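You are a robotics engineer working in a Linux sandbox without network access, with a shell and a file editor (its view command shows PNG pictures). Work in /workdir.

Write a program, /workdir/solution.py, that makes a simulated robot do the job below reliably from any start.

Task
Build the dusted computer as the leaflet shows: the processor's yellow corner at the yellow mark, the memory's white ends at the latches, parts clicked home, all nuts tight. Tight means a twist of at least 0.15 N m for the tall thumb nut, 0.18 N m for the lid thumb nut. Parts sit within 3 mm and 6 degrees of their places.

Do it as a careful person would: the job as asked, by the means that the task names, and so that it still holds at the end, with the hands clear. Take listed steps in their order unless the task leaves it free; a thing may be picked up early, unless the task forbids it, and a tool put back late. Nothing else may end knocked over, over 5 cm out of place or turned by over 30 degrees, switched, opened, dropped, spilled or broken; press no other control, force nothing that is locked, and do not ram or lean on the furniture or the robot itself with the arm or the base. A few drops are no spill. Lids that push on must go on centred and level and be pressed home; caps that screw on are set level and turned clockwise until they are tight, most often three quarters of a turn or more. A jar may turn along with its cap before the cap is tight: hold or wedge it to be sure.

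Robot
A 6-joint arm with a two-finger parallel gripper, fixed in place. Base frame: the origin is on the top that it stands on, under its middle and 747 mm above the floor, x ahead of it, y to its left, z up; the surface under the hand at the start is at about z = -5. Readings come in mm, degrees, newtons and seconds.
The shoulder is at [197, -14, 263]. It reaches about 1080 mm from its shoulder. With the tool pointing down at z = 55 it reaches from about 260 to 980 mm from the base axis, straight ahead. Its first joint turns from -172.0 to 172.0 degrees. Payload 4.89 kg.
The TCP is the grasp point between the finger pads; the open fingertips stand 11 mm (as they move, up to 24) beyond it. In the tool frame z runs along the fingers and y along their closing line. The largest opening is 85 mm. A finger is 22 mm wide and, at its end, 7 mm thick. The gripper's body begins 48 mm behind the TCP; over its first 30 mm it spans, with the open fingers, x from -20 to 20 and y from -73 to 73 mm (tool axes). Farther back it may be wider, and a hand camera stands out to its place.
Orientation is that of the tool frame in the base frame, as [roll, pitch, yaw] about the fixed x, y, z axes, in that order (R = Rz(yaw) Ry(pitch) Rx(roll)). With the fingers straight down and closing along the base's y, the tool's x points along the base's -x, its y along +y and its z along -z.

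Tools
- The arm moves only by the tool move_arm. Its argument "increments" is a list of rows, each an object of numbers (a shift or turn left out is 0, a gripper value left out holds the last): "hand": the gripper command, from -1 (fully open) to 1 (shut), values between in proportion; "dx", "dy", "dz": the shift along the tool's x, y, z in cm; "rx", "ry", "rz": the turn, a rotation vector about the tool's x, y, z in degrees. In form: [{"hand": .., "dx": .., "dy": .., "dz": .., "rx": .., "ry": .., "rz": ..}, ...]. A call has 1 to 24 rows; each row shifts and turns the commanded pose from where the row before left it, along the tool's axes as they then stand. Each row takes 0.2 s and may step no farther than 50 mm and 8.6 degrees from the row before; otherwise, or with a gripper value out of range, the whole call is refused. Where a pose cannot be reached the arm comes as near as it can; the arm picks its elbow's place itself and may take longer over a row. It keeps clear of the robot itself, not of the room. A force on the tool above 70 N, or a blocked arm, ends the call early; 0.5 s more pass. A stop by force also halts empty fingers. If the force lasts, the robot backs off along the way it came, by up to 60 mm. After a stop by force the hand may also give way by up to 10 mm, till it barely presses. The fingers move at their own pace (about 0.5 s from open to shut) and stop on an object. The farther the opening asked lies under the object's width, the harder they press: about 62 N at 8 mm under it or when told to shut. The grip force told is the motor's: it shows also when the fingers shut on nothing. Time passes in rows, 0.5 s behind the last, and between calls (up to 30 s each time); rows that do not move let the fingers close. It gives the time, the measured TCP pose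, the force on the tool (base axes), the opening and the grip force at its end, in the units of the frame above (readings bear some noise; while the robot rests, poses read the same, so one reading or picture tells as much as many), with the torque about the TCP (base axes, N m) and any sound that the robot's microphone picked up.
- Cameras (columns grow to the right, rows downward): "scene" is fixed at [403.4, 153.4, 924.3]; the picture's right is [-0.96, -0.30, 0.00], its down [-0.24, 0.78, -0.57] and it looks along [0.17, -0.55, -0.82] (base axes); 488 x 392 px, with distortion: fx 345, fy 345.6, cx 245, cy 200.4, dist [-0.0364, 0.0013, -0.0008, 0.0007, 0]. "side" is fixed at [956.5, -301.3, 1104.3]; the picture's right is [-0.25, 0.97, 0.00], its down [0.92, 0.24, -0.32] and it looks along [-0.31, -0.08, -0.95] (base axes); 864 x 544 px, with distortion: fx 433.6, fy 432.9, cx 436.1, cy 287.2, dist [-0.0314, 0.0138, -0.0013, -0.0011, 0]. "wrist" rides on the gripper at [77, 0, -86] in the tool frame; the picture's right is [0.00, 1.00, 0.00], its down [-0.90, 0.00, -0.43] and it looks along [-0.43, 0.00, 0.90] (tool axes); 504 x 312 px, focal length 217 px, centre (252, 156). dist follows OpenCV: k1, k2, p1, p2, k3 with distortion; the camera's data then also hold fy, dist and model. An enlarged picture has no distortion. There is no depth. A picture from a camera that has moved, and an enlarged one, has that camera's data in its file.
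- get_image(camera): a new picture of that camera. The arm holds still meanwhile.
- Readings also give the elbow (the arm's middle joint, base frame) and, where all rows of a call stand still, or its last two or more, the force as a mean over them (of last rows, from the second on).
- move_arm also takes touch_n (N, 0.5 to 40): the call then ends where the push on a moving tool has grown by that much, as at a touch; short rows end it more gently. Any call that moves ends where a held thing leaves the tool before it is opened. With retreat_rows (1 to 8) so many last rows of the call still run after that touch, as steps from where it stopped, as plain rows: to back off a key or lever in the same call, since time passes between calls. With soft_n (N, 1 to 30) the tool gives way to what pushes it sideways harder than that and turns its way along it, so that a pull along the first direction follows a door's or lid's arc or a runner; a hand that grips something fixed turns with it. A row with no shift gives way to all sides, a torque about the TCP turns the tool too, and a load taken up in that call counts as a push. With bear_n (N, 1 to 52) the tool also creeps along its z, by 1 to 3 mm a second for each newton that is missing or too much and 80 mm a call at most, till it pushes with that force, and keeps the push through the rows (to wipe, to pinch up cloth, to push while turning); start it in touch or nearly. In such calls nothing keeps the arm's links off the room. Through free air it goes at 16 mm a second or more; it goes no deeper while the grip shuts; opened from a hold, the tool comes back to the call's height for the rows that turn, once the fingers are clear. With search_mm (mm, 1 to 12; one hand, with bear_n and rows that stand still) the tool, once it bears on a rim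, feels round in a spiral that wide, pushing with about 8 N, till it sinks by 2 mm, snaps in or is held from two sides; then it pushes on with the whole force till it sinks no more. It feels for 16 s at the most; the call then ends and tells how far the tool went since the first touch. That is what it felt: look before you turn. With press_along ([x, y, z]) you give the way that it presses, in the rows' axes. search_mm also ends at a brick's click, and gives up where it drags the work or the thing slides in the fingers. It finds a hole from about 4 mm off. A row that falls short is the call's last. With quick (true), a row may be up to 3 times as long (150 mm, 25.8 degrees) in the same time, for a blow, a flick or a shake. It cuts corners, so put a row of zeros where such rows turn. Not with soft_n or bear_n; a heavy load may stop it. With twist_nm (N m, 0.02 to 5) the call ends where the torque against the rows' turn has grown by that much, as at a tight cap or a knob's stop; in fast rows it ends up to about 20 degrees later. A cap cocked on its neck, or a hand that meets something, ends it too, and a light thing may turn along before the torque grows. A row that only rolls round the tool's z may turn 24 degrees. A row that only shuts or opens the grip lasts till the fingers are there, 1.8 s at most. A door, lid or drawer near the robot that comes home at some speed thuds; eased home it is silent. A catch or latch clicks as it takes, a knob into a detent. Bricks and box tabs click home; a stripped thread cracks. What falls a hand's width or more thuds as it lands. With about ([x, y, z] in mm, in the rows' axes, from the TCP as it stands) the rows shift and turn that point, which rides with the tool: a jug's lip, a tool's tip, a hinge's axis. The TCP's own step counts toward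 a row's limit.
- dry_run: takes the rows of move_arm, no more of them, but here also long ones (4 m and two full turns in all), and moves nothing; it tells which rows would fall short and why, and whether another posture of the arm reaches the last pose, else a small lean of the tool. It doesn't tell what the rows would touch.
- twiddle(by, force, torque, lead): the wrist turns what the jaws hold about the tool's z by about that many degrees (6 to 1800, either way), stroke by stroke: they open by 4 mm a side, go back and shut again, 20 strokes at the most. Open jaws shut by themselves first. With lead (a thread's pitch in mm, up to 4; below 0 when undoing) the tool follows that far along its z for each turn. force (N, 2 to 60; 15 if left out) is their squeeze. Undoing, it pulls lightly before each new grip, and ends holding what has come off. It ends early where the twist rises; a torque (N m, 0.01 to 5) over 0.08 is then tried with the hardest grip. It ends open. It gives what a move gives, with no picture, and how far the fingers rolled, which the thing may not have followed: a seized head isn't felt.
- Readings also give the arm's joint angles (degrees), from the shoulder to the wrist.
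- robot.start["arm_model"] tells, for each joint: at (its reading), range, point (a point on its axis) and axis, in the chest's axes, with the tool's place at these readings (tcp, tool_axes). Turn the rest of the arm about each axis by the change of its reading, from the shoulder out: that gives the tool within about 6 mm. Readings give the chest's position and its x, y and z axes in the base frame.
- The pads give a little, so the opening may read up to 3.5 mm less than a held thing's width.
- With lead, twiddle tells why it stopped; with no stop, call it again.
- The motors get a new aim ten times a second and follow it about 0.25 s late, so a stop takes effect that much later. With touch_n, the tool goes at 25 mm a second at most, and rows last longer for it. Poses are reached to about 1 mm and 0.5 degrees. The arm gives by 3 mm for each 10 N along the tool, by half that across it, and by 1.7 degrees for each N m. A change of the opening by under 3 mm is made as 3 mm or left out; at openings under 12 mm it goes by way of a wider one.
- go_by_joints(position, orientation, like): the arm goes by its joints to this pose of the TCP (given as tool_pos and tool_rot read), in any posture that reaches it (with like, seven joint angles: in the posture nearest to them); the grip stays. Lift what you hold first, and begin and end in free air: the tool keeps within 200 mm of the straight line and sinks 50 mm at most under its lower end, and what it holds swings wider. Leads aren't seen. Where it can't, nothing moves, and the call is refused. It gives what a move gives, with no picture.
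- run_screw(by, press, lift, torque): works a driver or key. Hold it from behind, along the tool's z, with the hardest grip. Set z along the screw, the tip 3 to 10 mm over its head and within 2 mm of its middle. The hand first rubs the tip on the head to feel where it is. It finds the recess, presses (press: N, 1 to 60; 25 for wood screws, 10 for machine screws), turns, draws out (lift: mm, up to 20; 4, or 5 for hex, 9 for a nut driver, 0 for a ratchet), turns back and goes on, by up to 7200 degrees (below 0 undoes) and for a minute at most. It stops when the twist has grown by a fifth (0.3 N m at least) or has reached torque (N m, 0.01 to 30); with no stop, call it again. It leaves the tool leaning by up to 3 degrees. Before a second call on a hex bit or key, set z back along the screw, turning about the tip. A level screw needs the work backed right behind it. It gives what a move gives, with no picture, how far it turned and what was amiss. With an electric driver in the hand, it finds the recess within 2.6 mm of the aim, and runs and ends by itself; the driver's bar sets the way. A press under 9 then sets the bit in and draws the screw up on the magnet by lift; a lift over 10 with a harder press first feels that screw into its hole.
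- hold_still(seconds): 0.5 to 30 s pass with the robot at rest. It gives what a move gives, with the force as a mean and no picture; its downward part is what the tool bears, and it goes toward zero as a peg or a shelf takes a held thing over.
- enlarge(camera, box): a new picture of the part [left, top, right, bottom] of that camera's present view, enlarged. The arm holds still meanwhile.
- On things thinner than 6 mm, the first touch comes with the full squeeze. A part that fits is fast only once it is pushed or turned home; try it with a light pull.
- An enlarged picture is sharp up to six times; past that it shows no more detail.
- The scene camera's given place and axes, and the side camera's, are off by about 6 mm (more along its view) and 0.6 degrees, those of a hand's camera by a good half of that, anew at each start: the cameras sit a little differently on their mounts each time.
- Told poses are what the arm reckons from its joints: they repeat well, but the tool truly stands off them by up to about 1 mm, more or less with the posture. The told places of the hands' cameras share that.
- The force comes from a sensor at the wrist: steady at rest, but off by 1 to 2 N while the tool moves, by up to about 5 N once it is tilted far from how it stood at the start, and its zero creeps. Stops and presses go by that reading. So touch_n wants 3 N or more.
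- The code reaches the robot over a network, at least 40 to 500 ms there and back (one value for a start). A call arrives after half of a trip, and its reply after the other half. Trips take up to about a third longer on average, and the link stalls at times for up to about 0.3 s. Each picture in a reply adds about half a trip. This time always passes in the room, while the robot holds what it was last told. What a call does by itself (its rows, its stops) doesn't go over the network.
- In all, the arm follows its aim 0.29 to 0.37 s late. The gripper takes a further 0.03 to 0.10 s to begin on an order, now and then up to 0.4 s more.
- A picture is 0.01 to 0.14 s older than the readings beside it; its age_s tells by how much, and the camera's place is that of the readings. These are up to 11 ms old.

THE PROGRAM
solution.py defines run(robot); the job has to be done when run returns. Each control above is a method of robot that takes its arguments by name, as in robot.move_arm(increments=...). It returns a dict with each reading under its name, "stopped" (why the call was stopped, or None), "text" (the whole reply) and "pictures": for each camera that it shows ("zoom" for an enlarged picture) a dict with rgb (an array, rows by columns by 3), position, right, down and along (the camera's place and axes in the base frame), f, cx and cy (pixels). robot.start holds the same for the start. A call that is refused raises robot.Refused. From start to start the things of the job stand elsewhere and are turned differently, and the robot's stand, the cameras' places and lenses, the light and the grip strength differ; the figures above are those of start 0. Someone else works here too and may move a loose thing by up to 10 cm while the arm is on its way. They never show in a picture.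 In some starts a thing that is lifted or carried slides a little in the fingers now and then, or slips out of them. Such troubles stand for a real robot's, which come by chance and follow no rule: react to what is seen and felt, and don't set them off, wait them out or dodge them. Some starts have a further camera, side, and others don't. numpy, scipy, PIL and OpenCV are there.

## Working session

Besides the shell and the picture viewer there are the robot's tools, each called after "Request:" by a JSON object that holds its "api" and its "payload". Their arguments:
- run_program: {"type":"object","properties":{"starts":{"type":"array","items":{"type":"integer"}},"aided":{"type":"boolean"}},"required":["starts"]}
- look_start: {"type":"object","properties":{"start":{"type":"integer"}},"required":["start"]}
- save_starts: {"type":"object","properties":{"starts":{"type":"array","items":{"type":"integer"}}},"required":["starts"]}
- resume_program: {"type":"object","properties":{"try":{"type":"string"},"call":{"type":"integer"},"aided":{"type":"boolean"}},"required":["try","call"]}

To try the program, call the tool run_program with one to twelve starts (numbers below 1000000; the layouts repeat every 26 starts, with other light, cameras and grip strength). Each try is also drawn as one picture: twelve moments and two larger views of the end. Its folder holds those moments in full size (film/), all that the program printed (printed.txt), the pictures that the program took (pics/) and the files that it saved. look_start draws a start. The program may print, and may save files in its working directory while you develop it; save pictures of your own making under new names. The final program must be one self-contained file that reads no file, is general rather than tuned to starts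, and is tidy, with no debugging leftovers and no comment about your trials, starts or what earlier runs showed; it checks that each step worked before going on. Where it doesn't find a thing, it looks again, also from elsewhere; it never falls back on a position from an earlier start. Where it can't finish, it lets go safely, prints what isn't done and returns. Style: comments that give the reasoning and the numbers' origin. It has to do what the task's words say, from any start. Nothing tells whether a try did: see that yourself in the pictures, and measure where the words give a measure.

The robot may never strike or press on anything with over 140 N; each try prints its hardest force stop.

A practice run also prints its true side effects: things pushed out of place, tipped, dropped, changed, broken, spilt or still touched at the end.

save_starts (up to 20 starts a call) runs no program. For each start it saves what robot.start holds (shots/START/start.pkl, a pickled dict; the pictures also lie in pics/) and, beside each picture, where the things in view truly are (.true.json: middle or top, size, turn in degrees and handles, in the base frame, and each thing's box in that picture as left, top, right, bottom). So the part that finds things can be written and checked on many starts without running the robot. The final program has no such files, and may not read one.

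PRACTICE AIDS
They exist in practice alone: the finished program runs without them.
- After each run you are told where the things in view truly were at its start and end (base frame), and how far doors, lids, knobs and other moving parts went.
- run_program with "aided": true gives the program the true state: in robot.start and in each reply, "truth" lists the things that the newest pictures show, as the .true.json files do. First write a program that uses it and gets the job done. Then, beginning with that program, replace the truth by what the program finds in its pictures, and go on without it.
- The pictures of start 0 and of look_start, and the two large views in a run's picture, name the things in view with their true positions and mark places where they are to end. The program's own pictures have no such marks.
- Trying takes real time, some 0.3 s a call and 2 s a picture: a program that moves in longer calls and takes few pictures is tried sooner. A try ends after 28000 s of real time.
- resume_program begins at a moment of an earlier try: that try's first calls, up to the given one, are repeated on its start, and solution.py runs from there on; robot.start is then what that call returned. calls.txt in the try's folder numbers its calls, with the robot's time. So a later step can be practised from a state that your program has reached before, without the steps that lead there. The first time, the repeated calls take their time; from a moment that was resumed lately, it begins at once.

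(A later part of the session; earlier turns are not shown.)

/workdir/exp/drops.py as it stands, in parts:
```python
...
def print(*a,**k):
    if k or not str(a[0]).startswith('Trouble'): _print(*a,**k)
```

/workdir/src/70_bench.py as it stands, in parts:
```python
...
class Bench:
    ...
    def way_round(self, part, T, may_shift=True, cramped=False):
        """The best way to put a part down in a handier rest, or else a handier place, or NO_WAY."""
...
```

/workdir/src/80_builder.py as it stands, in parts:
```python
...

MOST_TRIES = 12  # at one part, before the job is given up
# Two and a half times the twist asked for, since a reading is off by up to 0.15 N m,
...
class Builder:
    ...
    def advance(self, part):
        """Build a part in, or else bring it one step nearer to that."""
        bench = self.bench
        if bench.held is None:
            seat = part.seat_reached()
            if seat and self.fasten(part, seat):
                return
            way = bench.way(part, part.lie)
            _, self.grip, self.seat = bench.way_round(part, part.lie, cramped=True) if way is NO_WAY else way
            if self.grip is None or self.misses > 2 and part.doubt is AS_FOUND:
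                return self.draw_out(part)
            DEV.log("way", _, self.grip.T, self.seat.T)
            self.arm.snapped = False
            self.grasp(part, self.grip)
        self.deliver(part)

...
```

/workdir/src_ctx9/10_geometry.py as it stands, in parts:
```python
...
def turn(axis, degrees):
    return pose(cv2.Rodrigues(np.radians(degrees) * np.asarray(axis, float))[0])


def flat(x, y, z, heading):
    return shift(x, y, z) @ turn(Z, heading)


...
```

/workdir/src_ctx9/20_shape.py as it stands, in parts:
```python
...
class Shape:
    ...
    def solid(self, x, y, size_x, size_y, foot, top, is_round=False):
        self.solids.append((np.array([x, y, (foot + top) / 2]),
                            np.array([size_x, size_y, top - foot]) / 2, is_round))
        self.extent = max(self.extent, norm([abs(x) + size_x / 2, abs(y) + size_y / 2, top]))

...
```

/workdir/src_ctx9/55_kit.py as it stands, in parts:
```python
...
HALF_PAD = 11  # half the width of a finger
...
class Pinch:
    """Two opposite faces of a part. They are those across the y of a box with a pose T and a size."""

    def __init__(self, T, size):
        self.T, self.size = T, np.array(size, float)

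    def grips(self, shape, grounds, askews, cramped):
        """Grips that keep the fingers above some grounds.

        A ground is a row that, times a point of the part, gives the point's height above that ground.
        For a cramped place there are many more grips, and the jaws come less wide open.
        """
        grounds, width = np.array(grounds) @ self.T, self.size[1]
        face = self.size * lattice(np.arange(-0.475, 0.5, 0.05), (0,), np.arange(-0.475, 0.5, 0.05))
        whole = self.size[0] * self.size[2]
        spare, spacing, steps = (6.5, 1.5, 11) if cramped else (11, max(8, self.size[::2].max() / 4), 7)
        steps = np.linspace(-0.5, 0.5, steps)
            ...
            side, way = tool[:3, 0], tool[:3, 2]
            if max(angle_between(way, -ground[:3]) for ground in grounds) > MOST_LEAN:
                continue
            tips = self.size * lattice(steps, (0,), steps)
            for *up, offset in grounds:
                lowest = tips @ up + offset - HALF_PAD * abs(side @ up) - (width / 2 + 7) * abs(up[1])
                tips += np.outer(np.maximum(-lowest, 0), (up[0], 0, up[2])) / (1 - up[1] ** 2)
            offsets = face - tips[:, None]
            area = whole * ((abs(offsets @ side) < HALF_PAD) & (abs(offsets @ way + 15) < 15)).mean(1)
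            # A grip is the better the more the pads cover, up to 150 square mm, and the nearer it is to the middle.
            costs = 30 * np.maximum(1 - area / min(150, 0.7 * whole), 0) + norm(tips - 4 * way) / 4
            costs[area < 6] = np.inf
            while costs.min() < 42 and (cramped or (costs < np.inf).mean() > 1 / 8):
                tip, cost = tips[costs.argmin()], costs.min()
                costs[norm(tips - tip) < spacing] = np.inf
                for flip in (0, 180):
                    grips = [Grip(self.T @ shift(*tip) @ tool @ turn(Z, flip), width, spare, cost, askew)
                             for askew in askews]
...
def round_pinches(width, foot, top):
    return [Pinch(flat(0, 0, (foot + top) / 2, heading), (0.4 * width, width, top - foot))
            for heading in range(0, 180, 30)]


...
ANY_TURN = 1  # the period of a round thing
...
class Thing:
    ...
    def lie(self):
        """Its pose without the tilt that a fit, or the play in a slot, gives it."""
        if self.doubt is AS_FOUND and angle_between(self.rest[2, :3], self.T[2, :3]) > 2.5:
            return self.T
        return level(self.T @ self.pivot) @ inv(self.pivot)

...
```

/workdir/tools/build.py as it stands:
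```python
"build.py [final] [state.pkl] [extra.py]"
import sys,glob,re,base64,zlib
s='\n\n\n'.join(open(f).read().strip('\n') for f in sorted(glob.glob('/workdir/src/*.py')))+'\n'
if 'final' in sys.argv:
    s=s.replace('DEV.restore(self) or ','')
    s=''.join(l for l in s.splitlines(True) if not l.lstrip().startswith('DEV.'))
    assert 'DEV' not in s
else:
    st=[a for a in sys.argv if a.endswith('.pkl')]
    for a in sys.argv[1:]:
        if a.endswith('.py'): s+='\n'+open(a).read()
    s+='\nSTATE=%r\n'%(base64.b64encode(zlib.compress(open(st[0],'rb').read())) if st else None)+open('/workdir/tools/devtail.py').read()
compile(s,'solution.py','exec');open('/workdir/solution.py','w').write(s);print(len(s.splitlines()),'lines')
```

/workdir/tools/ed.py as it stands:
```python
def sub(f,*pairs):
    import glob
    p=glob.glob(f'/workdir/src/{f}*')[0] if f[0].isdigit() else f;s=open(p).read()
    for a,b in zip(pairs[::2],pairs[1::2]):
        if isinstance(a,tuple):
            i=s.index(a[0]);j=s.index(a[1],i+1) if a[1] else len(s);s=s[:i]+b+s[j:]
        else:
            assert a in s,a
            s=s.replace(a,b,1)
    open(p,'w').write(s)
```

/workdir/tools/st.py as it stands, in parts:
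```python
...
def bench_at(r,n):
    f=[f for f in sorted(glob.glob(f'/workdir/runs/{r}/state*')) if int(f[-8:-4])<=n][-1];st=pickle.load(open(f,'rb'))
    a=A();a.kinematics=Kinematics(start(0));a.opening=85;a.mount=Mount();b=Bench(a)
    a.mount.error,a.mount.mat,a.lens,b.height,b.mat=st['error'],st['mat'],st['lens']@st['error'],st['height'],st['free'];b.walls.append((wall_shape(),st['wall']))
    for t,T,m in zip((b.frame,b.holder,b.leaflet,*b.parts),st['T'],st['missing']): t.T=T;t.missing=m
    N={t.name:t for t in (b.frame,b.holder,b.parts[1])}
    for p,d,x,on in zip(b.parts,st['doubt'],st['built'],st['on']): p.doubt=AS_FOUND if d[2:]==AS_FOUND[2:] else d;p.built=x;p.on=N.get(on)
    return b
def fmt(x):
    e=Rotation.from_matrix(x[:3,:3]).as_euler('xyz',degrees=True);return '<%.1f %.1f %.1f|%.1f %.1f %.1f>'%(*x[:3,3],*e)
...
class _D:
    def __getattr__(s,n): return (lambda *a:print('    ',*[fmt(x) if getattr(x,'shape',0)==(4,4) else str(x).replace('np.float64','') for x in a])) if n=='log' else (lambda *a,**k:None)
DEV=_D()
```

```bash
cd /workdir && grep -v "check \|round \|move_ [0-9]* t[0-9]" runs/039_start130/log.txt | cut -c1-215 | head -120
```

```text
1   . hold_ 0 seconds=0.50 t1310 <744.4 -492.0 156.5|179.8 -0.3 156.7> F [0.30 1.40 0.50] w 26.00 62.80
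1118 ===== lid nut real 4
1156 ===== stock real 36
1156 locate lid nut <509.4 -262.4 13.1|1.3 -89.3 -49.0> sup 0.32 856 merit 0.12 err [-42.68 -72.86 -146.78]
1194 ===== stock real 135
1194 locate lid nut <574.1 -266.9 9.8|-180.0 -0.4 0.1> sup 0.92 1150 merit 0.92 err [-0.82 0.10 -0.68]
1194 way 287.35 <21.2 -12.2 -6.9|0.0 65.0 150.0> <537.0 -142.9 8.9|120.0 -90.0 0.0>
1200 refit lid nut <573.9 -267.1 9.9|179.9 -0.4 2.1> sup 0.90 218 merit 0.90 err [-1.10 -0.07 -0.64] by [-0.28 -0.16 0.04 -0.10 0.08 -0.01]
1200 refit lid nut <574.0 -267.0 -9.2|0.1 -0.6 2.1> sup 0.90 168 merit 0.90 err [-1.08 -0.00 -4.74] by [0.03 0.10 0.11 0.19 -0.29 -0.00]
1202   . move_ 9 touch_n=6 t1415 <159.9 -112.4 107.1|-179.7 -65.1 84.7> F [0.10 3.00 0.90] w 39.10 0.00 stopped in row 4: the force on the tool changed by as much as was asked; the commanded pose now lies on the row
1202 TROUBLE lid nut the hand met something above it
1202 ===== lid nut real 151
1203   . move_ 5 touch_n=12 t1417 <159.9 -112.3 147.0|180.0 -65.0 85.0> F [-0.10 2.40 -0.70] w 39.10 0.00
1244 ===== stock real 169
1244 way 330.59 <21.2 -12.2 -6.9|0.0 65.0 150.0> <537.0 -142.9 8.9|120.0 -90.0 0.0>
1249 refit lid nut <573.8 -266.9 9.9|-179.9 -0.2 2.1> sup 0.88 218 merit 0.88 err [-1.15 0.07 -0.62] by [-0.04 0.14 0.02 0.18 0.10 -0.00]
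1249 refit lid nut <574.0 -266.9 -9.3|0.3 -0.5 2.1> sup 0.87 168 merit 0.87 err [-1.11 0.03 -4.77] by [0.06 -0.02 0.05 0.17 -0.30 -0.00]
1251   . move_ 10 touch_n=6 t1460 <159.6 -112.2 107.0|-179.7 -65.4 84.9> F [0.40 2.30 1.00] w 38.90 0.20 stopped in row 5: the force on the tool changed by as much as was asked; the commanded pose now lies on the ro
1251 TROUBLE lid nut the hand met something above it
1251 ===== lid nut real 178
1252   . move_ 5 touch_n=12 t1462 <159.9 -111.8 146.6|179.9 -65.3 85.2> F [-0.30 2.00 -0.50] w 38.90 0.00
1293 ===== stock real 196
1293 way 367.81 <21.2 -12.2 -6.9|0.0 65.0 150.0> <537.0 -142.9 8.9|120.0 -90.0 0.0>
1298 refit lid nut <573.9 -266.9 9.9|-179.8 -0.2 2.1> sup 0.90 219 merit 0.90 err [-1.08 0.09 -0.59] by [0.07 0.01 0.03 0.08 0.06 -0.00]
1298 refit lid nut <574.0 -266.8 -9.1|0.5 -0.3 2.1> sup 0.89 169 merit 0.89 err [-1.05 0.15 -4.63] by [0.04 0.10 0.16 0.35 -0.14 -0.00]
1300   . move_ 10 touch_n=6 t1505 <160.2 -111.9 106.6|179.7 -65.3 85.3> F [0.50 2.50 0.40] w 38.90 0.00 stopped in row 5: the force on the tool changed by as much as was asked; the commanded pose now lies on the row
1300 TROUBLE lid nut the hand met something above it
1300 ===== lid nut real 205
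1301   . move_ 5 touch_n=12 t1507 <160.2 -112.0 146.6|179.6 -65.2 85.4> F [0.10 2.10 -0.90] w 38.90 0.00
1342 ===== stock real 223
1342 pulls [[-3 0.00 30.00] [-1 15.00 26.00] [12 0.00 60.00] [25 -15.00 26.00] [27 0.00 90.00] [43 0.00 120.00]]
1342 way out <567.4 -266.4 29.5|180.0 0.0 126.8> [-24.01 -17.98 0.01]
1346 refit lid nut <574.1 -267.0 9.9|-179.9 -0.3 2.1> sup 0.88 220 merit 0.88 err [-0.86 0.01 -0.57] by [0.22 -0.08 0.01 -0.10 -0.08 0.00]
1346 refit lid nut <574.2 -266.9 -9.2|0.4 -0.1 2.1> sup 0.86 170 merit 0.86 err [-0.83 0.03 -4.73] by [-0.01 0.05 0.04 0.33 0.16 -0.00]
1348   . move_ 6 touch_n=6 t1575 <166.4 -83.0 48.8|179.9 -0.0 -0.0> F [0.20 -0.80 1.30] w 0.00 47.80
1349   . move_ 11 touch_n=4 t1577 <166.8 -82.9 39.1|179.9 -0.0 -0.0> F [1.40 -0.10 4.20] w 0.00 47.20 stopped in row 7: the force on the tool changed by as much as was asked; the commanded pose now lies on the row's
1350   . move_ 3 bear_n=15 t1579 <165.2 -70.6 39.3|179.3 0.3 0.1> F [0.10 -7.00 12.90] w 0.00 47.80
1351   . move_ 3 bear_n=15 t1580 <166.0 -52.5 32.9|179.8 -0.1 -0.0> F [0.40 -0.30 1.20] w 0.00 47.40
1352   . move_ 7 touch_n=5 t1583 <166.0 -52.7 82.9|179.8 -0.0 -0.0> F [0.00 -1.00 0.70] w 0.00 47.30
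1353 ===== lid nut real 336
1391 ===== stock real 352
1391 locate lid nut <565.6 -278.1 9.9|179.1 -1.1 0.0> sup 0.84 1447 merit 0.84 err [-0.29 -0.18 -0.64]
1391 way 1.50 <-2.1 0.0 -11.7|0.0 -5.0 180.0> <580.7 -209.4 9.9|180.0 0.0 -30.0>
1395 refit lid nut <565.6 -278.2 9.9|-179.9 -0.8 -40.2> sup 0.90 219 merit 0.90 err [-0.28 -0.25 -0.59] by [0.07 -0.05 0.05 0.07 0.55 -0.00]
1395 refit lid nut <565.7 -278.2 -9.0|0.1 -0.4 -40.2> sup 0.88 169 merit 0.88 err [-0.33 -0.19 -4.54] by [-0.19 0.01 0.25 -0.01 0.43 -0.00]
1397   . move_ 9 touch_n=6 t1630 <160.2 -74.2 49.0|180.0 4.9 12.9> F [0.20 -0.60 1.30] w 38.90 0.10
1400 refit lid nut <565.7 -278.2 9.9|-180.0 -0.4 -40.2> sup 0.91 438 merit 0.91 err [-0.28 -0.22 -0.60] by [-0.00 0.03 -0.01 -0.06 0.40 -0.00]
1400 refit lid nut <565.7 -278.2 -9.2|-0.1 0.1 -40.2> sup 0.90 338 merit 0.90 err [-0.30 -0.20 -4.70] by [-0.13 -0.01 0.10 -0.10 0.49 -0.00]
1401   . move_ 6 touch_n=5 t1633 <159.7 -74.0 27.1|180.0 5.0 12.9> F [0.50 -1.00 1.40] w 38.90 0.00
1404   . move_ 5 touch_n=8 t1637 <158.4 -74.4 40.0|-180.0 -0.4 -167.1> F [0.20 -1.20 0.00] w 27.60 62.20
1412 refit lid nut <580.8 -209.6 79.7|179.7 0.1 -30.0> sup 0.85 166 merit 0.85 err [-0.28 -0.59 -0.81] by [0.40 0.08 0.02 -0.00 0.01 0.01]
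1412 refit lid nut <581.1 -209.7 79.3|179.7 0.1 -29.9> sup 0.84 166 merit 0.84 err [0.02 -0.75 -1.23] by [-0.00 0.10 -0.47 0.00 0.00 -0.00]
1412 refit lid nut <581.0 -209.7 79.3|179.7 0.2 -30.0> sup 0.84 166 merit 0.84 err [-0.03 -0.73 -1.17] by [0.14 0.09 0.39 -0.00 0.16 0.01]
1412 refit lid nut <581.0 -209.7 79.3|179.7 0.3 -30.0> sup 0.84 166 merit 0.84 err [-0.03 -0.72 -1.16] by [0.15 0.09 0.38 -0.00 0.19 0.01]
1412 in hand 0
1413   . move_ 13 touch_n=4 t1646 <204.1 -127.6 19.9|-179.7 -0.0 -156.8> F [0.30 -1.10 0.70] w 26.00 62.30
1414   . move_ 9 touch_n=3.50 t1648 <204.5 -127.4 15.0|-179.7 -0.0 -156.7> F [0.70 -0.50 1.70] w 26.00 62.70 stopped in row 8: the force on the tool changed by as much as was asked; the commanded pose now lies on th
1414 height 0 -0.15
1416   . move_ 7 touch_n=5 t1652 <205.0 -127.3 77.3|179.7 4.6 23.3> F [0.30 -0.80 0.60] w 38.90 0.10
1417 ===== lid nut real 388
1417 way 128.95 <15.7 -9.1 -13.2|0.0 -25.0 -30.0> <548.2 -149.4 8.9|0.0 -90.0 0.0>
1421 refit lid nut <579.8 -209.3 9.9|180.0 0.0 -29.9> sup 0.86 221 merit 0.86 err [-0.25 -0.35 -0.61] by [-0.36 -0.27 0.15 -0.00 0.00 -0.01]
1421 refit lid nut <579.9 -209.3 -9.2|0.2 -0.2 -29.9> sup 0.91 171 merit 0.91 err [-0.16 -0.34 -4.67] by [0.11 0.08 0.14 0.23 -0.24 -0.00]
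1423   . move_ 7 touch_n=6 t1665 <194.0 -141.7 50.6|179.7 25.1 -126.7> F [-0.00 -0.20 0.20] w 38.90 0.10
1426 refit lid nut <579.7 -209.4 9.8|180.0 0.0 -29.9> sup 0.89 433 merit 0.88 err [-0.32 -0.38 -0.69] by [-0.05 -0.06 -0.08 -0.00 0.00 -0.01]
1426 refit lid nut <579.8 -209.4 -9.3|0.1 -0.2 -29.9> sup 0.90 342 merit 0.85 err [-0.25 -0.38 -4.78] by [0.09 0.05 0.11 0.13 -0.19 -0.00]
1427   . move_ 6 touch_n=5 t1668 <194.1 -141.6 27.7|179.7 25.1 -126.7> F [-0.00 -0.40 1.10] w 38.90 0.10
1430 TROUBLE lid nut the lid nut was not where it should be
1430 ===== lid nut real 400
1431   . move_ 9 touch_n=12 t1675 <193.0 -142.9 100.8|179.7 25.1 -126.7> F [0.70 -0.30 0.00] w 38.90 0.00 stops so far: 1, the hardest at 70 N
1471 ===== stock real 421
1471 locate lid nut <573.8 -209.3 10.1|179.1 -0.5 0.0> sup 0.88 1487 merit 0.88 err [-0.10 -0.46 -0.44]
1471 way 0.21 <0.0 0.0 -10.8|0.0 0.0 90.0> <580.7 -209.4 9.9|180.0 0.0 -60.0>
1476 refit lid nut <573.8 -209.2 10.1|-180.0 -0.7 -62.6> sup 0.87 219 merit 0.87 err [-0.12 -0.26 -0.44] by [-0.17 0.07 0.00 0.01 0.34 -0.00]
1476 refit lid nut <573.9 -209.4 -9.1|-0.3 -0.7 -62.6> sup 0.91 169 merit 0.91 err [-0.12 -0.29 -4.60] by [-0.03 -0.05 0.04 -0.28 0.03 -0.00]
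1478   . move_ 5 touch_n=6 t1727 <208.2 -122.8 48.4|-179.9 -0.2 80.6> F [0.90 -0.90 1.50] w 39.10 0.10 stops so far: 1, the hardest at 70 N
1481 refit lid nut <573.8 -209.3 10.0|180.0 -0.4 -62.6> sup 0.86 438 merit 0.86 err [-0.14 -0.31 -0.55] by [0.04 -0.03 -0.11 -0.06 0.27 -0.00]
1481 refit lid nut <573.9 -209.3 -9.4|-0.2 -0.3 -62.6> sup 0.90 338 merit 0.90 err [-0.04 -0.30 -4.95] by [-0.01 0.07 -0.20 -0.19 0.09 -0.00]
1482   . move_ 6 touch_n=5 t1730 <208.8 -122.9 25.4|-179.9 -0.2 80.6> F [0.60 -0.70 1.00] w 39.10 0.00 stops so far: 1, the hardest at 70 N
1487   . move_ 5 touch_n=8 t1736 <208.2 -122.1 40.1|180.0 -0.1 170.6> F [1.00 -1.00 0.00] w 26.00 62.70 stops so far: 1, the hardest at 70 N
1495 refit lid nut <579.9 -209.0 80.1|-179.8 -0.3 -59.9> sup 0.89 165 merit 0.89 err [-1.09 -0.02 -0.41] by [-0.07 0.10 0.01 -0.00 0.00 0.00]
1495 refit lid nut <580.1 -208.9 79.8|-179.8 -0.3 -59.9> sup 0.90 165 merit 0.90 err [-0.89 0.11 -0.74] by [0.21 0.25 -0.35 0.00 -0.00 -0.00]
1495 refit lid nut <580.1 -208.9 79.7|-179.7 -0.3 -59.9> sup 0.90 165 merit 0.90 err [-0.84 0.13 -0.81] by [-0.36 0.11 0.41 0.00 -0.05 0.00]
1495 refit lid nut <580.1 -208.9 79.7|-179.7 -0.3 -59.9> sup 0.90 165 merit 0.90 err [-0.84 0.13 -0.81] by [-0.37 0.11 0.42 0.00 -0.06 0.00]
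1495 in hand 0
1496   . move_ 14 touch_n=4 t1743 <204.1 -127.4 20.9|-179.8 -0.3 173.3> F [0.60 -0.40 1.10] w 26.00 62.70 stops so far: 1, the hardest at 70 N
1497   . move_ 10 touch_n=3.50 t1745 <204.0 -127.5 15.0|-179.8 -0.3 173.3> F [-0.00 -0.20 1.80] w 26.00 62.60 stops so far: 1, the hardest at 70 N stopped in row 10: the force on the tool changed by as much as was a
1497 height 0 -0.15
1499   . move_ 7 touch_n=5 t1749 <203.8 -127.9 75.4|179.7 0.0 83.3> F [1.30 -0.60 0.90] w 38.90 0.10 stops so far: 1, the hardest at 70 N
1500 ===== lid nut real 455
1500 way 235.04 <21.2 -12.2 -6.9|0.0 65.0 150.0> <540.7 -141.9 8.9|90.0 -90.0 0.0>
1504 refit lid nut <580.4 -209.4 10.1|-180.0 -0.0 -59.9> sup 0.88 219 merit 0.88 err [-0.61 0.65 -0.37] by [-0.31 0.04 0.39 0.00 -0.00 -0.00]
1504 refit lid nut <580.4 -209.3 -9.2|0.4 -0.3 -59.9> sup 0.92 169 merit 0.92 err [-0.63 0.67 -4.69] by [0.00 0.04 -0.11 0.38 -0.30 0.00]
1506   . move_ 9 touch_n=6 t1764 <181.7 -137.8 44.4|179.9 -65.2 23.3> F [0.50 1.30 0.90] w 39.10 0.00 stops so far: 1, the hardest at 70 N
1509 refit lid nut <580.3 -209.4 10.0|-180.0 -0.0 -59.9> sup 0.86 438 merit 0.86 err [-0.66 0.64 -0.48] by [-0.03 -0.05 -0.11 0.00 -0.00 0.01]
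1509 refit lid nut <580.4 -209.4 -9.2|0.4 -0.5 -59.9> sup 0.93 338 merit 0.93 err [-0.64 0.65 -4.66] by [0.07 0.07 0.03 0.39 -0.49 0.00]
1510   . move_ 6 touch_n=5 t1767 <181.9 -137.8 22.1|179.9 -65.2 23.3> F [0.60 0.70 0.70] w 39.10 0.10 stops so far: 1, the hardest at 70 N
1513 TROUBLE lid nut the lid nut was not where it should be
1513 ===== lid nut real 468
1514   . move_ 13 touch_n=12 t1774 <182.2 -136.8 122.0|179.9 -65.1 23.3> F [0.60 1.00 0.10] w 38.90 0.00 stops so far: 1, the hardest at 70 N
1553 ===== stock real 489
1553 locate lid nut <557.9 -199.9 9.9|179.9 -0.4 0.0> sup 0.90 1483 merit 0.90 err [-0.09 0.13 -0.57]
1553 way 82.99 <12.6 0.0 -11.6|0.0 45.0 180.0> <574.2 -193.1 8.9|-150.0 -90.0 0.0>
1557 refit lid nut <557.8 -199.6 9.9|-180.0 -0.3 -11.2> sup 0.85 185 merit 0.85 err [-0.21 0.42 -0.57] by [-0.17 0.26 -0.00 0.01 0.19 0.00]
1557 refit lid nut <557.8 -199.6 -9.3|0.0 -0.1 -11.2> sup 0.90 135 merit 0.90 err [-0.22 0.42 -4.83] by [-0.05 0.00 -0.06 0.03 0.13 0.00]
1559   . move_ 6 touch_n=6 t1821 <216.2 -123.5 48.7|-179.9 -45.1 41.8> F [0.30 0.50 0.10] w 38.90 0.20 stops so far: 1, the hardest at 70 N
1562 refit lid nut <557.7 -199.5 10.0|180.0 -0.2 -11.2> sup 0.88 367 merit 0.88 err [-0.29 0.45 -0.52] by [-0.09 0.02 0.05 -0.02 0.09 -0.00]
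1562 refit lid nut <557.7 -199.6 -8.9|0.0 0.1 -11.2> sup 0.89 266 merit 0.89 err [-0.26 0.42 -4.45] by [-0.00 -0.02 0.27 0.03 0.27 -0.00]
1563   . move_ 6 touch_n=5 t1824 <216.2 -123.5 26.2|-179.9 -45.1 41.9> F [-0.40 0.70 0.40] w 38.90 0.10 stops so far: 1, the hardest at 70 N
1566   . move_ 5 touch_n=8 t1827 <225.5 -114.8 40.8|179.9 -0.2 -138.1> F [0.50 0.50 -0.60] w 26.00 62.60 stops so far: 1, the hardest at 70 N
1572 refit lid nut <573.9 -192.9 78.2|11.5 -89.9 -161.7> sup 0.82 159 merit 0.82 err [-0.62 -0.13 0.18] by [0.12 0.17 0.01 -0.00 0.00 -0.01]
1572 refit lid nut <574.3 -192.6 78.1|6.7 -89.9 -156.8> sup 0.84 159 merit 0.84 err [-0.17 0.16 0.09] by [0.30 0.38 -0.18 -0.00 0.00 0.02]
1572 refit lid nut <574.9 -192.2 78.0|177.0 -89.5 32.9> sup 0.94 157 merit 0.94 err [0.37 0.49 -0.03] by [-0.58 0.20 0.94 -0.00 0.62 -0.03]
1572 refit lid nut <574.9 -192.2 78.1|179.0 -88.5 30.8> sup 0.94 154 merit 0.94 err [0.45 0.54 -0.07] by [-0.67 0.21 0.97 -0.00 1.53 -0.02]
1572 in hand 0
1573   . move_ 13 touch_n=4 t1837 <221.1 -132.3 19.2|0.7 -89.9 82.4> F [1.40 -0.20 0.80] w 26.00 62.50 stops so far: 1, the hardest at 70 N
1574   . move_ 10 touch_n=3.50 t1840 <221.3 -132.2 13.2|0.7 -89.9 82.3> F [0.60 -0.80 1.30] w 26.00 62.40 stops so far: 1, the hardest at 70 N stopped in row 9: the force on the tool changed by as much as was asked;
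1574 height 0 -0.92
1576   . move_ 7 touch_n=5 t1844 <222.5 -121.3 75.4|180.0 44.9 83.1> F [0.80 -0.60 0.60] w 38.90 0.10 stops so far: 1, the hardest at 70 N
1577 ===== lid nut real 521
```

```bash
cd /workdir && grep -v "check \|round \|refit" runs/039_start130/log.txt | awk '$1>=1577' | sed 's/stops so far.*N//' | cut -c1-190 | grep -v "w 8[45]" | head -40; grep -n "def lid_bulk" -A8 src/50_things.py; grep -n "def lid_nut_shape" -A10 src/50_things.py
```

```text
1577 ===== lid nut real 521
1577 way 72.08 <13.3 0.0 26.6|180.0 45.0 0.0> <580.7 -189.4 -5.1|0.0 0.0 -150.0>
1581   . move_ 1 t1853 <218.1 -157.9 96.8|-179.9 -45.0 82.9> F [-0.50 0.90 -0.40] w 39.60 0.20 
1582   . move_ 5 touch_n=6 t1855 <218.3 -158.4 52.6|-179.9 -45.0 83.4> F [-0.30 1.50 0.30] w 39.60 0.10 
1586   . move_ 7 touch_n=5 t1859 <218.5 -158.4 26.0|-179.9 -45.0 83.4> F [-0.10 1.40 -0.50] w 39.60 0.10 
1588   . move_ 1 t1860 <218.5 -158.6 26.3|-179.9 -45.0 83.4> F [0.20 0.60 -0.50] w 26.00 62.60 
1589   . move_ 5 touch_n=8 t1862 <221.4 -131.8 37.6|75.0 -89.9 8.4> F [-0.40 1.00 -1.20] w 26.00 62.70 
1590   . move_ 20 t1867 <220.3 -140.3 70.0|-0.0 0.1 83.2> F [0.90 -0.40 1.60] w 0.00 50.50 heard: thud  stopped in row 20: the held thing left the tool; the commanded pose is now the measure
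1590 TROUBLE lid nut it slipped out of the fingers
1590 ===== lid nut real 535
1629 ===== stock real 552
1629 locate lid nut <534.0 -215.0 10.0|179.3 0.2 0.0> sup 0.90 1498 merit 0.90 err [-0.04 -0.12 -0.49]
1629 way 124.07 <15.7 9.1 -13.2|-0.0 -25.0 30.0> <588.2 -209.4 8.9|0.0 -90.0 0.0>
1635   . move_ 1 t1910 <224.1 -68.9 97.8|179.9 24.9 99.7> F [0.90 -1.20 0.90] w 39.10 0.20 
1636   . move_ 5 touch_n=6 t1912 <224.8 -68.9 49.9|179.9 24.9 99.7> F [0.40 -1.30 1.10] w 39.10 0.00 
1640   . move_ 3 t1915 <224.7 -68.9 50.2|179.9 24.9 99.7> F [0.70 -1.20 0.70] w 39.10 0.00 
1641   . move_ 6 touch_n=5 t1917 <224.8 -69.2 28.9|179.9 24.9 99.7> F [0.60 -1.00 1.10] w 39.10 0.10 
1643   . move_ 1 t1918 <223.9 -67.9 33.2|-180.0 25.1 99.8> F [1.80 3.70 12.00] w 0.00 52.70 
1644   . move_ 1 t1920 <224.1 -67.9 33.4|-180.0 25.1 99.8> F [0.80 -0.90 0.50] w 38.90 0.10 
1644 TROUBLE lid nut the lid nut was not where it should be
1644 ===== lid nut real 571
1645   . move_ 9 touch_n=12 t1924 <224.7 -69.0 99.1|-180.0 25.1 99.8> F [0.70 -1.30 0.90] w 38.90 0.00 
1684 ===== stock real 588
1684 locate lid nut <537.4 -211.0 9.8|179.6 0.8 0.0> sup 0.88 1489 merit 0.88 err [-0.74 -0.09 -0.66]
1684 way 81.98 <12.6 0.0 -11.6|0.0 45.0 180.0> <577.0 -202.9 8.9|120.0 -90.0 0.0>
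1689   . move_ 1 t1960 <231.0 -80.1 96.2|-179.8 -44.9 -100.4> F [0.80 -1.20 0.70] w 39.10 0.30 
1690   . move_ 5 touch_n=6 t1963 <230.6 -79.9 48.1|-179.8 -44.9 -100.9> F [0.70 -1.80 0.60] w 39.10 0.00 
1694   . move_ 3 t1965 <231.3 -79.4 48.6|-179.9 -44.9 -100.7> F [0.70 -0.70 1.00] w 39.10 0.00 
1695   . move_ 3 t1967 <231.2 -79.5 48.7|-179.9 -44.9 -100.7> F [0.70 -0.90 0.70] w 39.10 0.10 
1696   . move_ 6 touch_n=5 t1969 <231.2 -79.5 26.4|179.7 -45.3 -100.4> F [1.20 -0.60 1.20] w 39.10 0.10 
1698   . move_ 1 t1970 <231.3 -79.6 26.3|179.8 -45.3 -100.5> F [1.10 -0.30 1.30] w 27.60 62.90 
1699   . move_ 5 touch_n=8 t1972 <229.0 -92.1 40.9|-179.8 -0.7 79.3> F [0.40 -1.40 -0.20] w 27.60 62.70 
1700   . move_ 23 t1977 <211.8 -128.9 83.8|-67.3 -89.8 60.5> F [-0.10 0.70 -0.70] w 27.60 62.80 
1705 in hand 0
1706   . move_ 13 touch_n=4 t1982 <211.3 -129.1 19.5|-99.7 -89.8 92.9> F [-0.20 0.50 -0.30] w 27.60 63.00 
1707   . move_ 10 touch_n=3.50 t1985 <210.9 -128.3 14.0|-34.8 -89.7 28.0> F [0.10 0.40 -0.00] w 27.60 62.60  stopped in row 9: the force on the tool changed by as much as was asked; the comm
1707 height 0 -0.07
1708   . move_ 1 t1986 <221.4 -129.7 27.5|-179.7 44.0 -6.5> F [-0.20 0.80 -0.20] w 39.10 0.10 
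1709   . move_ 7 touch_n=5 t1989 <221.2 -130.2 77.2|-179.7 44.0 -6.5> F [-0.10 0.80 -0.50] w 39.10 0.10 
1710 ===== lid nut real 619
231:def lid_bulk():
232-    s = lid_shape()
233-    s.solid(0, 0, 212, 156, 0, 4)  # the pane, which does not show
234-    return s
235-
236-
237-def fingertip(opening):
238-    """How far the fingertips stand beyond the TCP: they swing on links 57 mm long."""
239-    return np.sqrt(57.15 ** 2 - (opening / 2 - 4.9) ** 2) - 32.4
153:def lid_nut_shape():
154-    s = Shape(1)
155-    s.rod(0, 0, 14, 4.2, 15)
156-    s.solid(0, 0, 16, 16, 0, 4.2, True)
157-    s.ring(0, 0, 8, 0)
158-    s.ring(0, 0, 3.2, 0)
159-    s.ring(0, 0, 3.2, 15)
160-    s.spot("blue", *(apply(turn(Z, angle), (10, 0, 13.5)) for angle in range(0, 360, 45)))
161-    s.beside("not blue", *lattice((-16, 16), (-16, 16), (6,)), (22, 0, 6), (-22, 0, 6), (0, 22, 6), (0, -22, 6))
162-    return s
163-
```

```bash
cd /workdir && cat tools/feas.py tools/way.py && cat > /tmp/e.py <<'E'
exec(open('/workdir/tools/ed.py').read())
sub('50',"    s.solid(0, 0, 212, 156, 0, 4)  # the pane, which does not show\n","    s.solid(0, 0, 260, 200, -90, 4)  # with the pane, and the room below that a hand from above cannot get into\n")
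sub('55','''    """Two opposite faces of a part. They are those across the y of a box with a pose T and a size."""

    def __init__(self, T, size):
        self.T, self.size = T, np.array(size, float)
''','''    """Two opposite faces of a part. They are those across the y of a box with a pose T and a size.

    Faces that are rounded about z have to be covered all along x, or the jaws would squeeze the part out.
    """

    def __init__(self, T, size, rounded=False):
        self.T, self.size, self.rounded = T, np.array(size, float), rounded
''','''            area = whole * ((abs(offsets @ side) < HALF_PAD) & (abs(offsets @ way + 15) < 15)).mean(1)
''','''            covered = ((abs(offsets @ side) < HALF_PAD) & (abs(offsets @ way + 15) < 15)).reshape(-1, 20, 20)
            area = whole * covered.mean((1, 2)) * (covered.all(1).any(1) if self.rounded else 1)
''',"(0.4 * width, width, top - foot))","(0.4 * width, width, top - foot), True)")
sub('80',"MOST_TRIES = 12 ","MOST_TRIES = 24 ","""            way = bench.way(part, part.lie)
""","""            if part.period == ANY_TURN and part.T[2, 2] < -0.9:  # a nut on its head can be tipped any way
                part.T = min((part.lie @ turn(Z, angle) for angle in range(0, 360, 45)),
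                             key=lambda T: bench.way_round(part, T, may_shift=False)[0])
            way = bench.way(part, part.lie)
""")
E
python3 /tmp/e.py; cat > /tmp/t.py <<'E'
exec(open('/workdir/tools/st.py').read())
for n in (1244,1417,1500,1684):
    b=bench_at('039_start130',n);p=b.parts[12];b.arm.tool=flat(500,-200,200,0)@turn(X,180);p.missing=False;t=time.time()
    print(n,fmt(p.T),[round(b.way_round(p,p.lie@turn(Z,a),may_shift=False)[0],0) for a in range(0,360,45)],time.time()-t)
E
python3 /tmp/t.py | sed 's/np.float64//g'
```

```text
exec(open('/workdir/tools/dev.py').read())
N={'frame':'computer frame','holder':'parts holder','tall nut':'tall thumb nut','fan':'cooling fan','drive':'solid state drive','lid':'window lid','lid nut':'lid thumb nut'}
class A: pass
def world(i):
    a=A();a.kinematics=Kinematics(start(0));a.opening=85
    b=Bench(a);parts=b.parts;T=truth(i)
    for t in (b.frame,b.holder,b.leaflet,*parts):
        L=T.get(N.get(t.name,t.name))
        if getattr(t,'berth',None) is not None: t.T=None if b.holder.T is None else t.berth.pose
        elif L: t.T=true_pose(L.pop())
        t.missing=t.T is None
    b.height=b.frame.T[2,3]-.5
    c,s,h=cv2.minAreaRect(np.float32(np.vstack([apply(t.T,t.corners(5))[:,:2] for t in (b.frame,b.holder,b.leaflet,*parts) if t.T is not None])));b.mat=flat(*c,0,h),np.array(s)/2
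    return b
if __name__=='__main__':
  for i in map(int,sys.argv[1:]):
    b=world(i);o=[];t0=time.time()
    for p in b.parts:
        if p.T is not None:
            L=[]
            for _ in range(4):
                w=b.direct_way(p,p.lie)
                if w is not NO_WAY: L.append('%.0f'%w[0]);break
                w=b.way_round(p,p.lie)
                if w is NO_WAY: L.append('NONE');break
                L.append('%.0f(%d:%.0f>%.0f)'%(w[0],w[1].cost,*[angle_between((T@w[1].T)[:3,2],-Z) for T in(p.T,w[2].pose)]));p.T=w[2].pose
            if L[0]=='NONE' or len(L)>2 or int(L[0].split('(')[0])>(120 if p.name in('tall nut','power module') else 60) or len(L)>1 and p.name not in('tall nut','power module'): o.append(p.name.split()[0]+' '+' '.join(L))
        p.T=p.seat.pose;p.built=True;p.missing=False
    print(i,'%.0fs'%(time.time()-t0),'; '.join(o),flush=True)
exec(open('/workdir/tools/st.py').read())
for c in sys.argv[1:]:
    r,n,k=c.split(':');r=r.replace('_','_start')
    b=bench_at(r,int(n));p=b.parts[int(k)];b.arm.tool=b.arm.aim=shift(*b.frame.T[:2,3],300)@turn(X,180)
    if p.is_berthed(): p.doubt=p.play
    t=time.time();w=b.way(p,p.lie);w=b.way_round(p,p.lie,cramped=True) if w is NO_WAY else w
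    print(c,p.name,fmt(inv(b.frame.T)@p.T),'%.1fs'%(time.time()-t),w[0])
    if w is not NO_WAY: print('   leans',*['%.0f'%angle_between((T@w[1].T)[:3,2],-Z) for T in(p.T,w[2].pose)],fmt(w[2].pose),fmt(w[1].T));continue
    t=time.time()
    try: tool,pull=b.way_out(p);print('   out',fmt(inv(b.frame.T)@tool),b.frame.T[:3,:3].T@pull,'%.1fs'%(time.time()-t),why(b,tool,0,p))
    except Trouble as e: print('   ',e)
1244 <573.9 -267.1 9.9|179.9 -0.4 2.1> [inf, inf, inf, inf, (128.0), (85.0), (84.0), inf] 3.8952841758728027
1417 <580.2 -209.3 9.7|180.0 0.0 -29.9> [inf, inf, (103.0), (84.0), (85.0), (84.0), (84.0), (84.0)] 8.002416610717773
1500 <580.5 -209.6 9.7|180.0 0.0 -59.9> [inf, inf, (84.0), (85.0), (84.0), (84.0), (84.0), (85.0)] 8.256661176681519
1684 <534.0 -214.8 9.8|179.9 -0.0 -103.4> [(218.0), (84.0), (85.0), (84.0), (84.0), (84.0), (93.0), inf] 9.341814279556274
```

```bash
cd /workdir && (python3 tools/feas.py 0 1 2 3 4 5 6 7 8 9 10 11 12 > /tmp/a.txt & python3 tools/feas.py 13 14 15 16 17 18 19 20 21 22 23 24 25 > /tmp/b.txt; wait; cat /tmp/a.txt /tmp/b.txt) | cut -c1-220
```

```text
0 5s memory 74; lid 62
1 5s memory 74; power 1(0:0>0) 94(16:35>55) 9; lid 146
2 6s heat 24(4:20>20) 4; memory 74; lid 116
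3 7s heat 12(0:15>15) 1; memory 74
4 6s memory 81; lid 63; lid 4(0:10>10) 4
5 5s memory 76
6 6s memory 74; power 73(16:40>40) 89(17:45>45) 10
7 6s heat 124(40:45>45) 3; memory 78; lid 70
8 3s 
9 6s memory 74; lid 8(0:10>10) 3
10 5s memory 76; lid 9(0:15>15) 5
11 6s heat 22(0:20>20) 3; memory 77
12 5s memory 74
13 9s heat 9(0:15>15) 3; tall 1(0:2>2) 89(0:13>65) 3; memory 78; power 1(0:0>0) 100(12:25>65) 10
14 4s heat 87; memory 74; lid 73
15 6s heat 39(4:30>30) 1
16 5s memory 74
17 7s heat 50(4:30>30) 4; lid 42(0:30>30) 2
18 4s 
19 5s 
20 5s tall 270(0:53>25) 2; memory 78
21 5s memory 76
22 5s memory 74
23 5s memory 78
24 4s 
25 7s fan 125(52:40>40) 3; memory 76; lid 9(0:15>15) 4
```

```bash
cd /workdir && python3 tools/build.py
```

```text
2539 lines
```

Request:
{"api": "run_program", "payload": {"starts": [156,134,135,137,139,141], "aided": true}}

```text
start 156: the simulator could not run this start; take another

start 134: the program ran to its end; ended at 1382 s after 1278 calls; force stops 0; side effects: none; picture: runs/040_start134/film.png
truly, at the start (base frame, mm): computer frame middle [719.0, -303.0, 51.0], turned 5.0 degrees; processor middle [327.0, -392.0, 26.0], turned 173.0 degrees; heat sink middle [1037.0, -166.0, 14.0], turned -118.0 degrees; window lid middle [1031.0, -365.0, 13.0], turned -173.0 degrees; tall thumb nut middle [499.0, -193.0, 10.0], turned -66.0 degrees; tall thumb nut middle [354.0, -205.0, 10.0], turned 84.0 degrees; cooling fan middle [888.0, -123.0, 6.0], turned 170.0 degrees; memory stick middle [525.0, -377.0, 19.0], turned 173.0 degrees; memory stick middle [485.0, -371.0, 19.0], turned 173.0 degrees; network card middle [391.0, -359.0, 27.0], turned 83.0 degrees; power module middle [466.0, -90.0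, 4.0], turned 125.0 degrees; solid state drive middle [441.0, -366.0, 37.0], turned 173.0 degrees; lid thumb nut middle [403.0, -205.0, 6.0], turned 88.0 degrees; lid thumb nut middle [297.0, -172.0, 6.0], turned -93.0 degrees; parts holder middle [422.0, -363.0, 11.0], turned 173.0 degrees
truly, at the end (base frame, mm): computer frame middle [718.0, -303.0, 51.0], turned 5.0 degrees; processor middle [676.0, -288.0, 22.0], turned 5.0 degrees; heat sink middle [676.0, -288.0, 40.0], turned -175.0 degrees; window lid middle [718.0, -303.0, 103.0], turned -175.0 degrees; tall thumb nut middle [680.0, -332.0, 46.0], turned -75.0 degrees; tall thumb nut middle [672.0, -244.0, 46.0], turned -104.0 degrees; cooling fan middle [676.0, -288.0, 56.0], turned -175.0 degrees; memory stick middle [734.0, -289.0, 34.0], turned 5.0 degrees; memory stick middle [760.0, -287.0, 34.0], turned 5.0 degrees; network card middle [664.0, -378.0, 42.0], turned 5.0 degrees; power module middle [746.0, -375.0, 35.0], turned -175.0 degrees; solid state drive middle [811.0, -294.0, 46.0], turned -175.0 degrees; lid thumb nut middle [606.0, -403.0, 100.0], turned 26.0 degrees; lid thumb nut middle [829.0, -202.0, 100.0], turned -118.0 degrees; leaflet middle [674.0, -609.0, 132.0], turned 167.0 degrees; parts holder middle [422.0, -363.0, 11.0], turned 173.0 degrees
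The computer is built.

start 135: the program ran to its end; ended at 1326 s after 983 calls; force stops 0; side effects: none; picture: runs/040_start135/film.png
truly, at the start (base frame, mm): computer frame middle [805.0, 0.0, 47.0], turned -96.0 degrees; processor middle [339.0, -176.0, 22.0], turned 179.0 degrees; heat sink middle [1008.0, 48.0, 10.0], turned 66.0 degrees; window lid middle [1077.0, -151.0, 9.0], turned 173.0 degrees; tall thumb nut middle [659.0, 55.0, 6.0], turned -46.0 degrees; tall thumb nut middle [539.0, 119.0, 6.0], turned 167.0 degrees; cooling fan middle [726.0, -233.0, 2.0], turned -66.0 degrees; memory stick middle [533.0, -138.0, 15.0], turned 179.0 degrees; memory stick middle [493.0, -138.0, 15.0], turned 179.0 degrees; network card middle [398.0, -137.0, 23.0], turned 89.0 degrees; power module middle [635.0, -92.0, 1.0], turned -71.0 degrees; solid state drive middle [449.0, -137.0, 33.0], turned 179.0 degrees; lid thumb nut middle [529.0, 28.0, 3.0], turned 68.0 degrees; lid thumb nut middle [403.0, 84.0, 3.0], turned 36.0 degrees; parts holder middle [429.0, -137.0, 8.0], turned 179.0 degrees
truly, at the end (base frame, mm): computer frame middle [804.0, 0.0, 47.0], turned -96.0 degrees; processor middle [826.0, 38.0, 18.0], turned -96.0 degrees; heat sink middle [827.0, 37.0, 36.0], turned -97.0 degrees; window lid middle [804.0, -1.0, 99.0], turned -96.0 degrees; tall thumb nut middle [870.0, 33.0, 42.0], turned 15.0 degrees; tall thumb nut middle [783.0, 42.0, 43.0], turned -37.0 degrees; cooling fan middle [827.0, 37.0, 52.0], turned -7.0 degrees; memory stick middle [814.0, -20.0, 30.0], turned -96.0 degrees; memory stick middle [811.0, -45.0, 30.0], turned -96.0 degrees; network card middle [741.0, 67.0, 38.0], turned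 -97.0 degrees; power module middle [727.0, -14.0, 31.0], turned 83.0 degrees; solid state drive middle [794.0, -94.0, 42.0], turned -96.0 degrees; lid thumb nut middle [728.0, 129.0, 97.0], turned 31.0 degrees; lid thumb nut middle [880.0, -130.0, 97.0], turned -71.0 degrees
The computer is built.

start 137: the program ran to its end; ended at 1745 s after 1050 calls; force stops 0; side effects: none; picture: runs/040_start137/film.png
truly, at the start (base frame, mm): computer frame middle [751.0, -236.0, 45.0], turned 91.0 degrees; processor middle [388.0, -334.0, 20.0], turned -178.0 degrees; heat sink middle [1107.0, -67.0, 8.0], turned 42.0 degrees; window lid middle [1070.0, -260.0, 7.0], turned -169.0 degrees; tall thumb nut middle [604.0, -79.0, 3.0], turned -61.0 degrees; tall thumb nut middle [525.0, -172.0, 3.0], turned -93.0 degrees; cooling fan middle [949.0, -40.0, 0.0], turned -84.0 degrees; memory stick middle [581.0, -286.0, 13.0], turned -178.0 degrees; memory stick middle [541.0, -288.0, 13.0], turned -178.0 degrees; network card middle [445.0, -291.0, 21.0], turned 92.0 degrees; power module middle [324.0, -423.0, -2.0], turned -170.0 degrees; solid state drive middle [497.0, -289.0, 31.0], turned -178.0 degrees; lid thumb nut middle [502.0, -65.0, 0.0], turned -22.0 degrees; lid thumb nut middle [360.0, -124.0, 0.0], turned 109.0 degrees; parts holder middle [477.0, -290.0, 5.0], turned -178.0 degrees; leaflet middle [698.0, -489.0, 125.0], turned -179.0 degrees
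truly, at the end (base frame, mm): computer frame middle [750.0, -235.0, 45.0], turned 90.0 degrees; processor middle [733.0, -275.0, 16.0], turned 90.0 degrees; heat sink middle [732.0, -276.0, 33.0], turned 90.0 degrees; window lid middle [751.0, -235.0, 97.0], turned 90.0 degrees; tall thumb nut middle [777.0, -275.0, 40.0], turned 81.0 degrees; tall thumb nut middle [689.0, -275.0, 39.0], turned -20.0 degrees; cooling fan middle [732.0, -276.0, 49.0], turned -90.0 degrees; memory stick middle [738.0, -217.0, 28.0], turned 90.0 degrees; memory stick middle [738.0, -191.0, 28.0], turned 90.0 degrees; network card middle [821.0, -295.0, 36.0], turned 91.0 degrees; power module middle [825.0, -212.0, 29.0], turned 90.0 degrees; solid state drive middle [750.0, -141.0, 40.0], turned -90.0 degrees; lid thumb nut middle [660.0, -116.0, 94.0], turned -51.0 degrees; lid thumb nut middle [841.0, -354.0, 94.0], turned -20.0 degrees; leaflet middle [698.0, -489.0, 125.0], turned -179.0 degrees; parts holder middle [476.0, -290.0, 5.0], turned -178.0 degrees
Trouble with the heat sink: the heat sink was not where it should be.
The computer is built.

start 139: the program ran to its end; ended at 1459 s after 1189 calls; force stops 0; side effects: none; picture: runs/040_start139/film.png
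truly, at the start (base frame, mm): computer frame middle [716.0, -339.0, 49.0], turned -177.0 degrees; processor middle [293.0, -329.0, 24.0], turned 171.0 degrees; heat sink middle [941.0, -135.0, 12.0], turned 108.0 degrees; window lid middle [1029.0, -303.0, 11.0], turned 177.0 degrees; tall thumb nut middle [548.0, -100.0, 8.0], turned 149.0 degrees; tall thumb nut middle [564.0, -157.0, 8.0], turned 114.0 degrees; cooling fan middle [713.0, -174.0, 4.0], turned 166.0 degrees; memory stick middle [491.0, -318.0, 17.0], turned 171.0 degrees; memory stick middle [451.0, -312.0, 17.0], turned 171.0 degrees; network card middle [357.0, -298.0, 25.0], turned 81.0 degrees; power module middle [505.0, -487.0, 3.0], turned -112.0 degrees; solid state drive middle [408.0, -306.0, 35.0], turned 171.0 degrees; lid thumb nut middle [462.0, -152.0, 5.0], turned -47.0 degrees; lid thumb nut middle [317.0, -126.0, 5.0], turned 100.0 degrees
truly, at the end (base frame, mm): computer frame middle [716.0, -338.0, 49.0], turned -177.0 degrees; processor middle [757.0, -354.0, 20.0], turned -177.0 degrees; heat sink middle [757.0, -354.0, 38.0], turned 3.0 degrees; window lid middle [715.0, -337.0, 101.0], turned -178.0 degrees; tall thumb nut middle [759.0, -398.0, 44.0], turned -131.0 degrees; tall thumb nut middle [754.0, -310.0, 44.0], turned 154.0 degrees; cooling fan middle [757.0, -354.0, 54.0], turned -178.0 degrees; memory stick middle [698.0, -351.0, 32.0], turned -177.0 degrees; memory stick middle [672.0, -352.0, 32.0], turned -177.0 degrees; network card middle [772.0, -265.0, 40.0], turned -177.0 degrees; power module middle [690.0, -264.0, 33.0], turned 3.0 degrees; solid state drive middle [622.0, -342.0, 44.0], turned -177.0 degrees; lid thumb nut middle [600.0, -433.0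, 99.0], turned -128.0 degrees; lid thumb nut middle [831.0, -242.0, 98.0], turned 1.0 degrees; leaflet middle [763.0, -618.0, 130.0], turned 166.0 degrees
Trouble with the heat sink: the heat sink was not where it should be.
The computer is built.

start 141: the program ran to its end; ended at 1567 s after 1184 calls; force stops 0; side effects: none; picture: runs/040_start141/film.png
truly, at the start (base frame, mm): computer frame middle [605.0, -449.0, 51.0], turned -138.0 degrees; processor middle [281.0, -221.0, 26.0], turned 128.0 degrees; heat sink middle [915.0, -510.0, 14.0], turned -126.0 degrees; window lid middle [815.0, -717.0, 13.0], turned 137.0 degrees; tall thumb nut middle [598.0, -223.0, 9.0], turned -73.0 degrees; tall thumb nut middle [541.0, -145.0, 9.0], turned -2.0 degrees; cooling fan middle [671.0, -257.0, 6.0], turned -137.0 degrees; memory stick middle [433.0, -349.0, 19.0], turned 128.0 degrees; memory stick middle [408.0, -317.0, 19.0], turned 128.0 degrees; network card middle [349.0, -243.0, 27.0], turned 38.0 degrees; power module middle [427.0, 36.0, 4.0], turned -169.0 degrees; solid state drive middle [381.0, -283.0, 37.0], turned 128.0 degrees; lid thumb nut middle [475.0, -112.0, 6.0], turned 100.0 degrees; lid thumb nut middle [450.0, -55.0, 6.0], turned -92.0 degrees; parts holder middle [369.0, -267.0, 11.0], turned 128.0 degrees
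truly, at the end (base frame, mm): computer frame middle [604.0, -449.0, 51.0], turned -138.0 degrees; processor middle [646.0, -435.0, 22.0], turned -137.0 degrees; heat sink middle [646.0, -435.0, 40.0], turned -138.0 degrees; window lid middle [604.0, -448.0, 103.0], turned -138.0 degrees; tall thumb nut middle [616.0, -402.0, 46.0], turned -20.0 degrees; tall thumb nut middle [675.0, -467.0, 46.0], turned -129.0 degrees; cooling fan middle [646.0, -435.0, 55.0], turned 132.0 degrees; memory stick middle [599.0, -470.0, 34.0], turned -138.0 degrees; memory stick middle [580.0, -487.0, 34.0], turned -138.0 degrees; network card middle [601.0, -356.0, 42.0], turned -137.0 degrees; power module middle [537.0, -408.0, 35.0], turned 43.0 degrees; solid state drive middle [535.0, -512.0, 46.0], turned 43.0 degrees; lid thumb nut middle [632.0, -301.0, 100.0], turned 34.0 degrees; lid thumb nut middle [576.0, -596.0, 100.0], turned 172.0 degrees; parts holder middle [368.0, -267.0, 11.0], turned 128.0 degrees
Trouble with the power module: something lies where it was to be put down.
Trouble with the power module: something lies where it was to be put down.
Trouble with the power module: the power module was not where it should be.
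The computer is built.
```

```bash
cd /workdir; ls runs | grep 040; ls runs/040_start156 2>/dev/null | tail -3; tail -3 runs/040_start156/log.txt 2>/dev/null | cut -c1-250; for s in 134 135 137 139 141; do python3 tools/tl.py 040_start$s | cut -c1-900; done
```

```text
040_start134
040_start135
040_start137
040_start139
040_start141
040_start134 
processor@385: w
heat sink@432: w
tall nut@478: w w w w
fan@739: w
memory stick@787: w w
network card@882: w
power module@932: w w
drive@1006: w
lid@1053: w
lid nut@1098: w w w 1278 end real 1257.17
040_start135 
processor@104: w
heat sink@156: w
tall nut@200: w w w w
fan@465: w
memory stick@510: w w
network card@596: w
power module@641: w w
drive@709: w
lid@761: w
lid nut@799: w w 983 end real 1212.05
040_start137 
processor@113: w
heat sink@161: w astray#83 L(.75 e0) w w
tall nut@282: w w w w
fan@560: w
memory stick@601: w w
network card@689: w
power module@735: w w
drive@810: w
lid@859: w
lid nut@891: w w 1050 end real 1418.10
040_start139 
processor@254: w
heat sink@302: w astray#92 L(.85 e1) w
tall nut@397: w w w w
fan@659: w
memory stick@702: w w
network card@793: w
power module@846: w w
drive@927: w
lid@966: w
lid nut@1005: w w w 1189 end real 1298.54
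040_start141 
processor@127: w
heat sink@175: w w
tall nut@239: w w w w
fan@507: w
memory stick@552: w w
network card@641: w
power module@687: w something lies where it was to be put down#610+ astray#656 L(.73 e1) w
drive@894: w
lid@934: w
lid nut@1016: w w 1184 end real 1407.65
```

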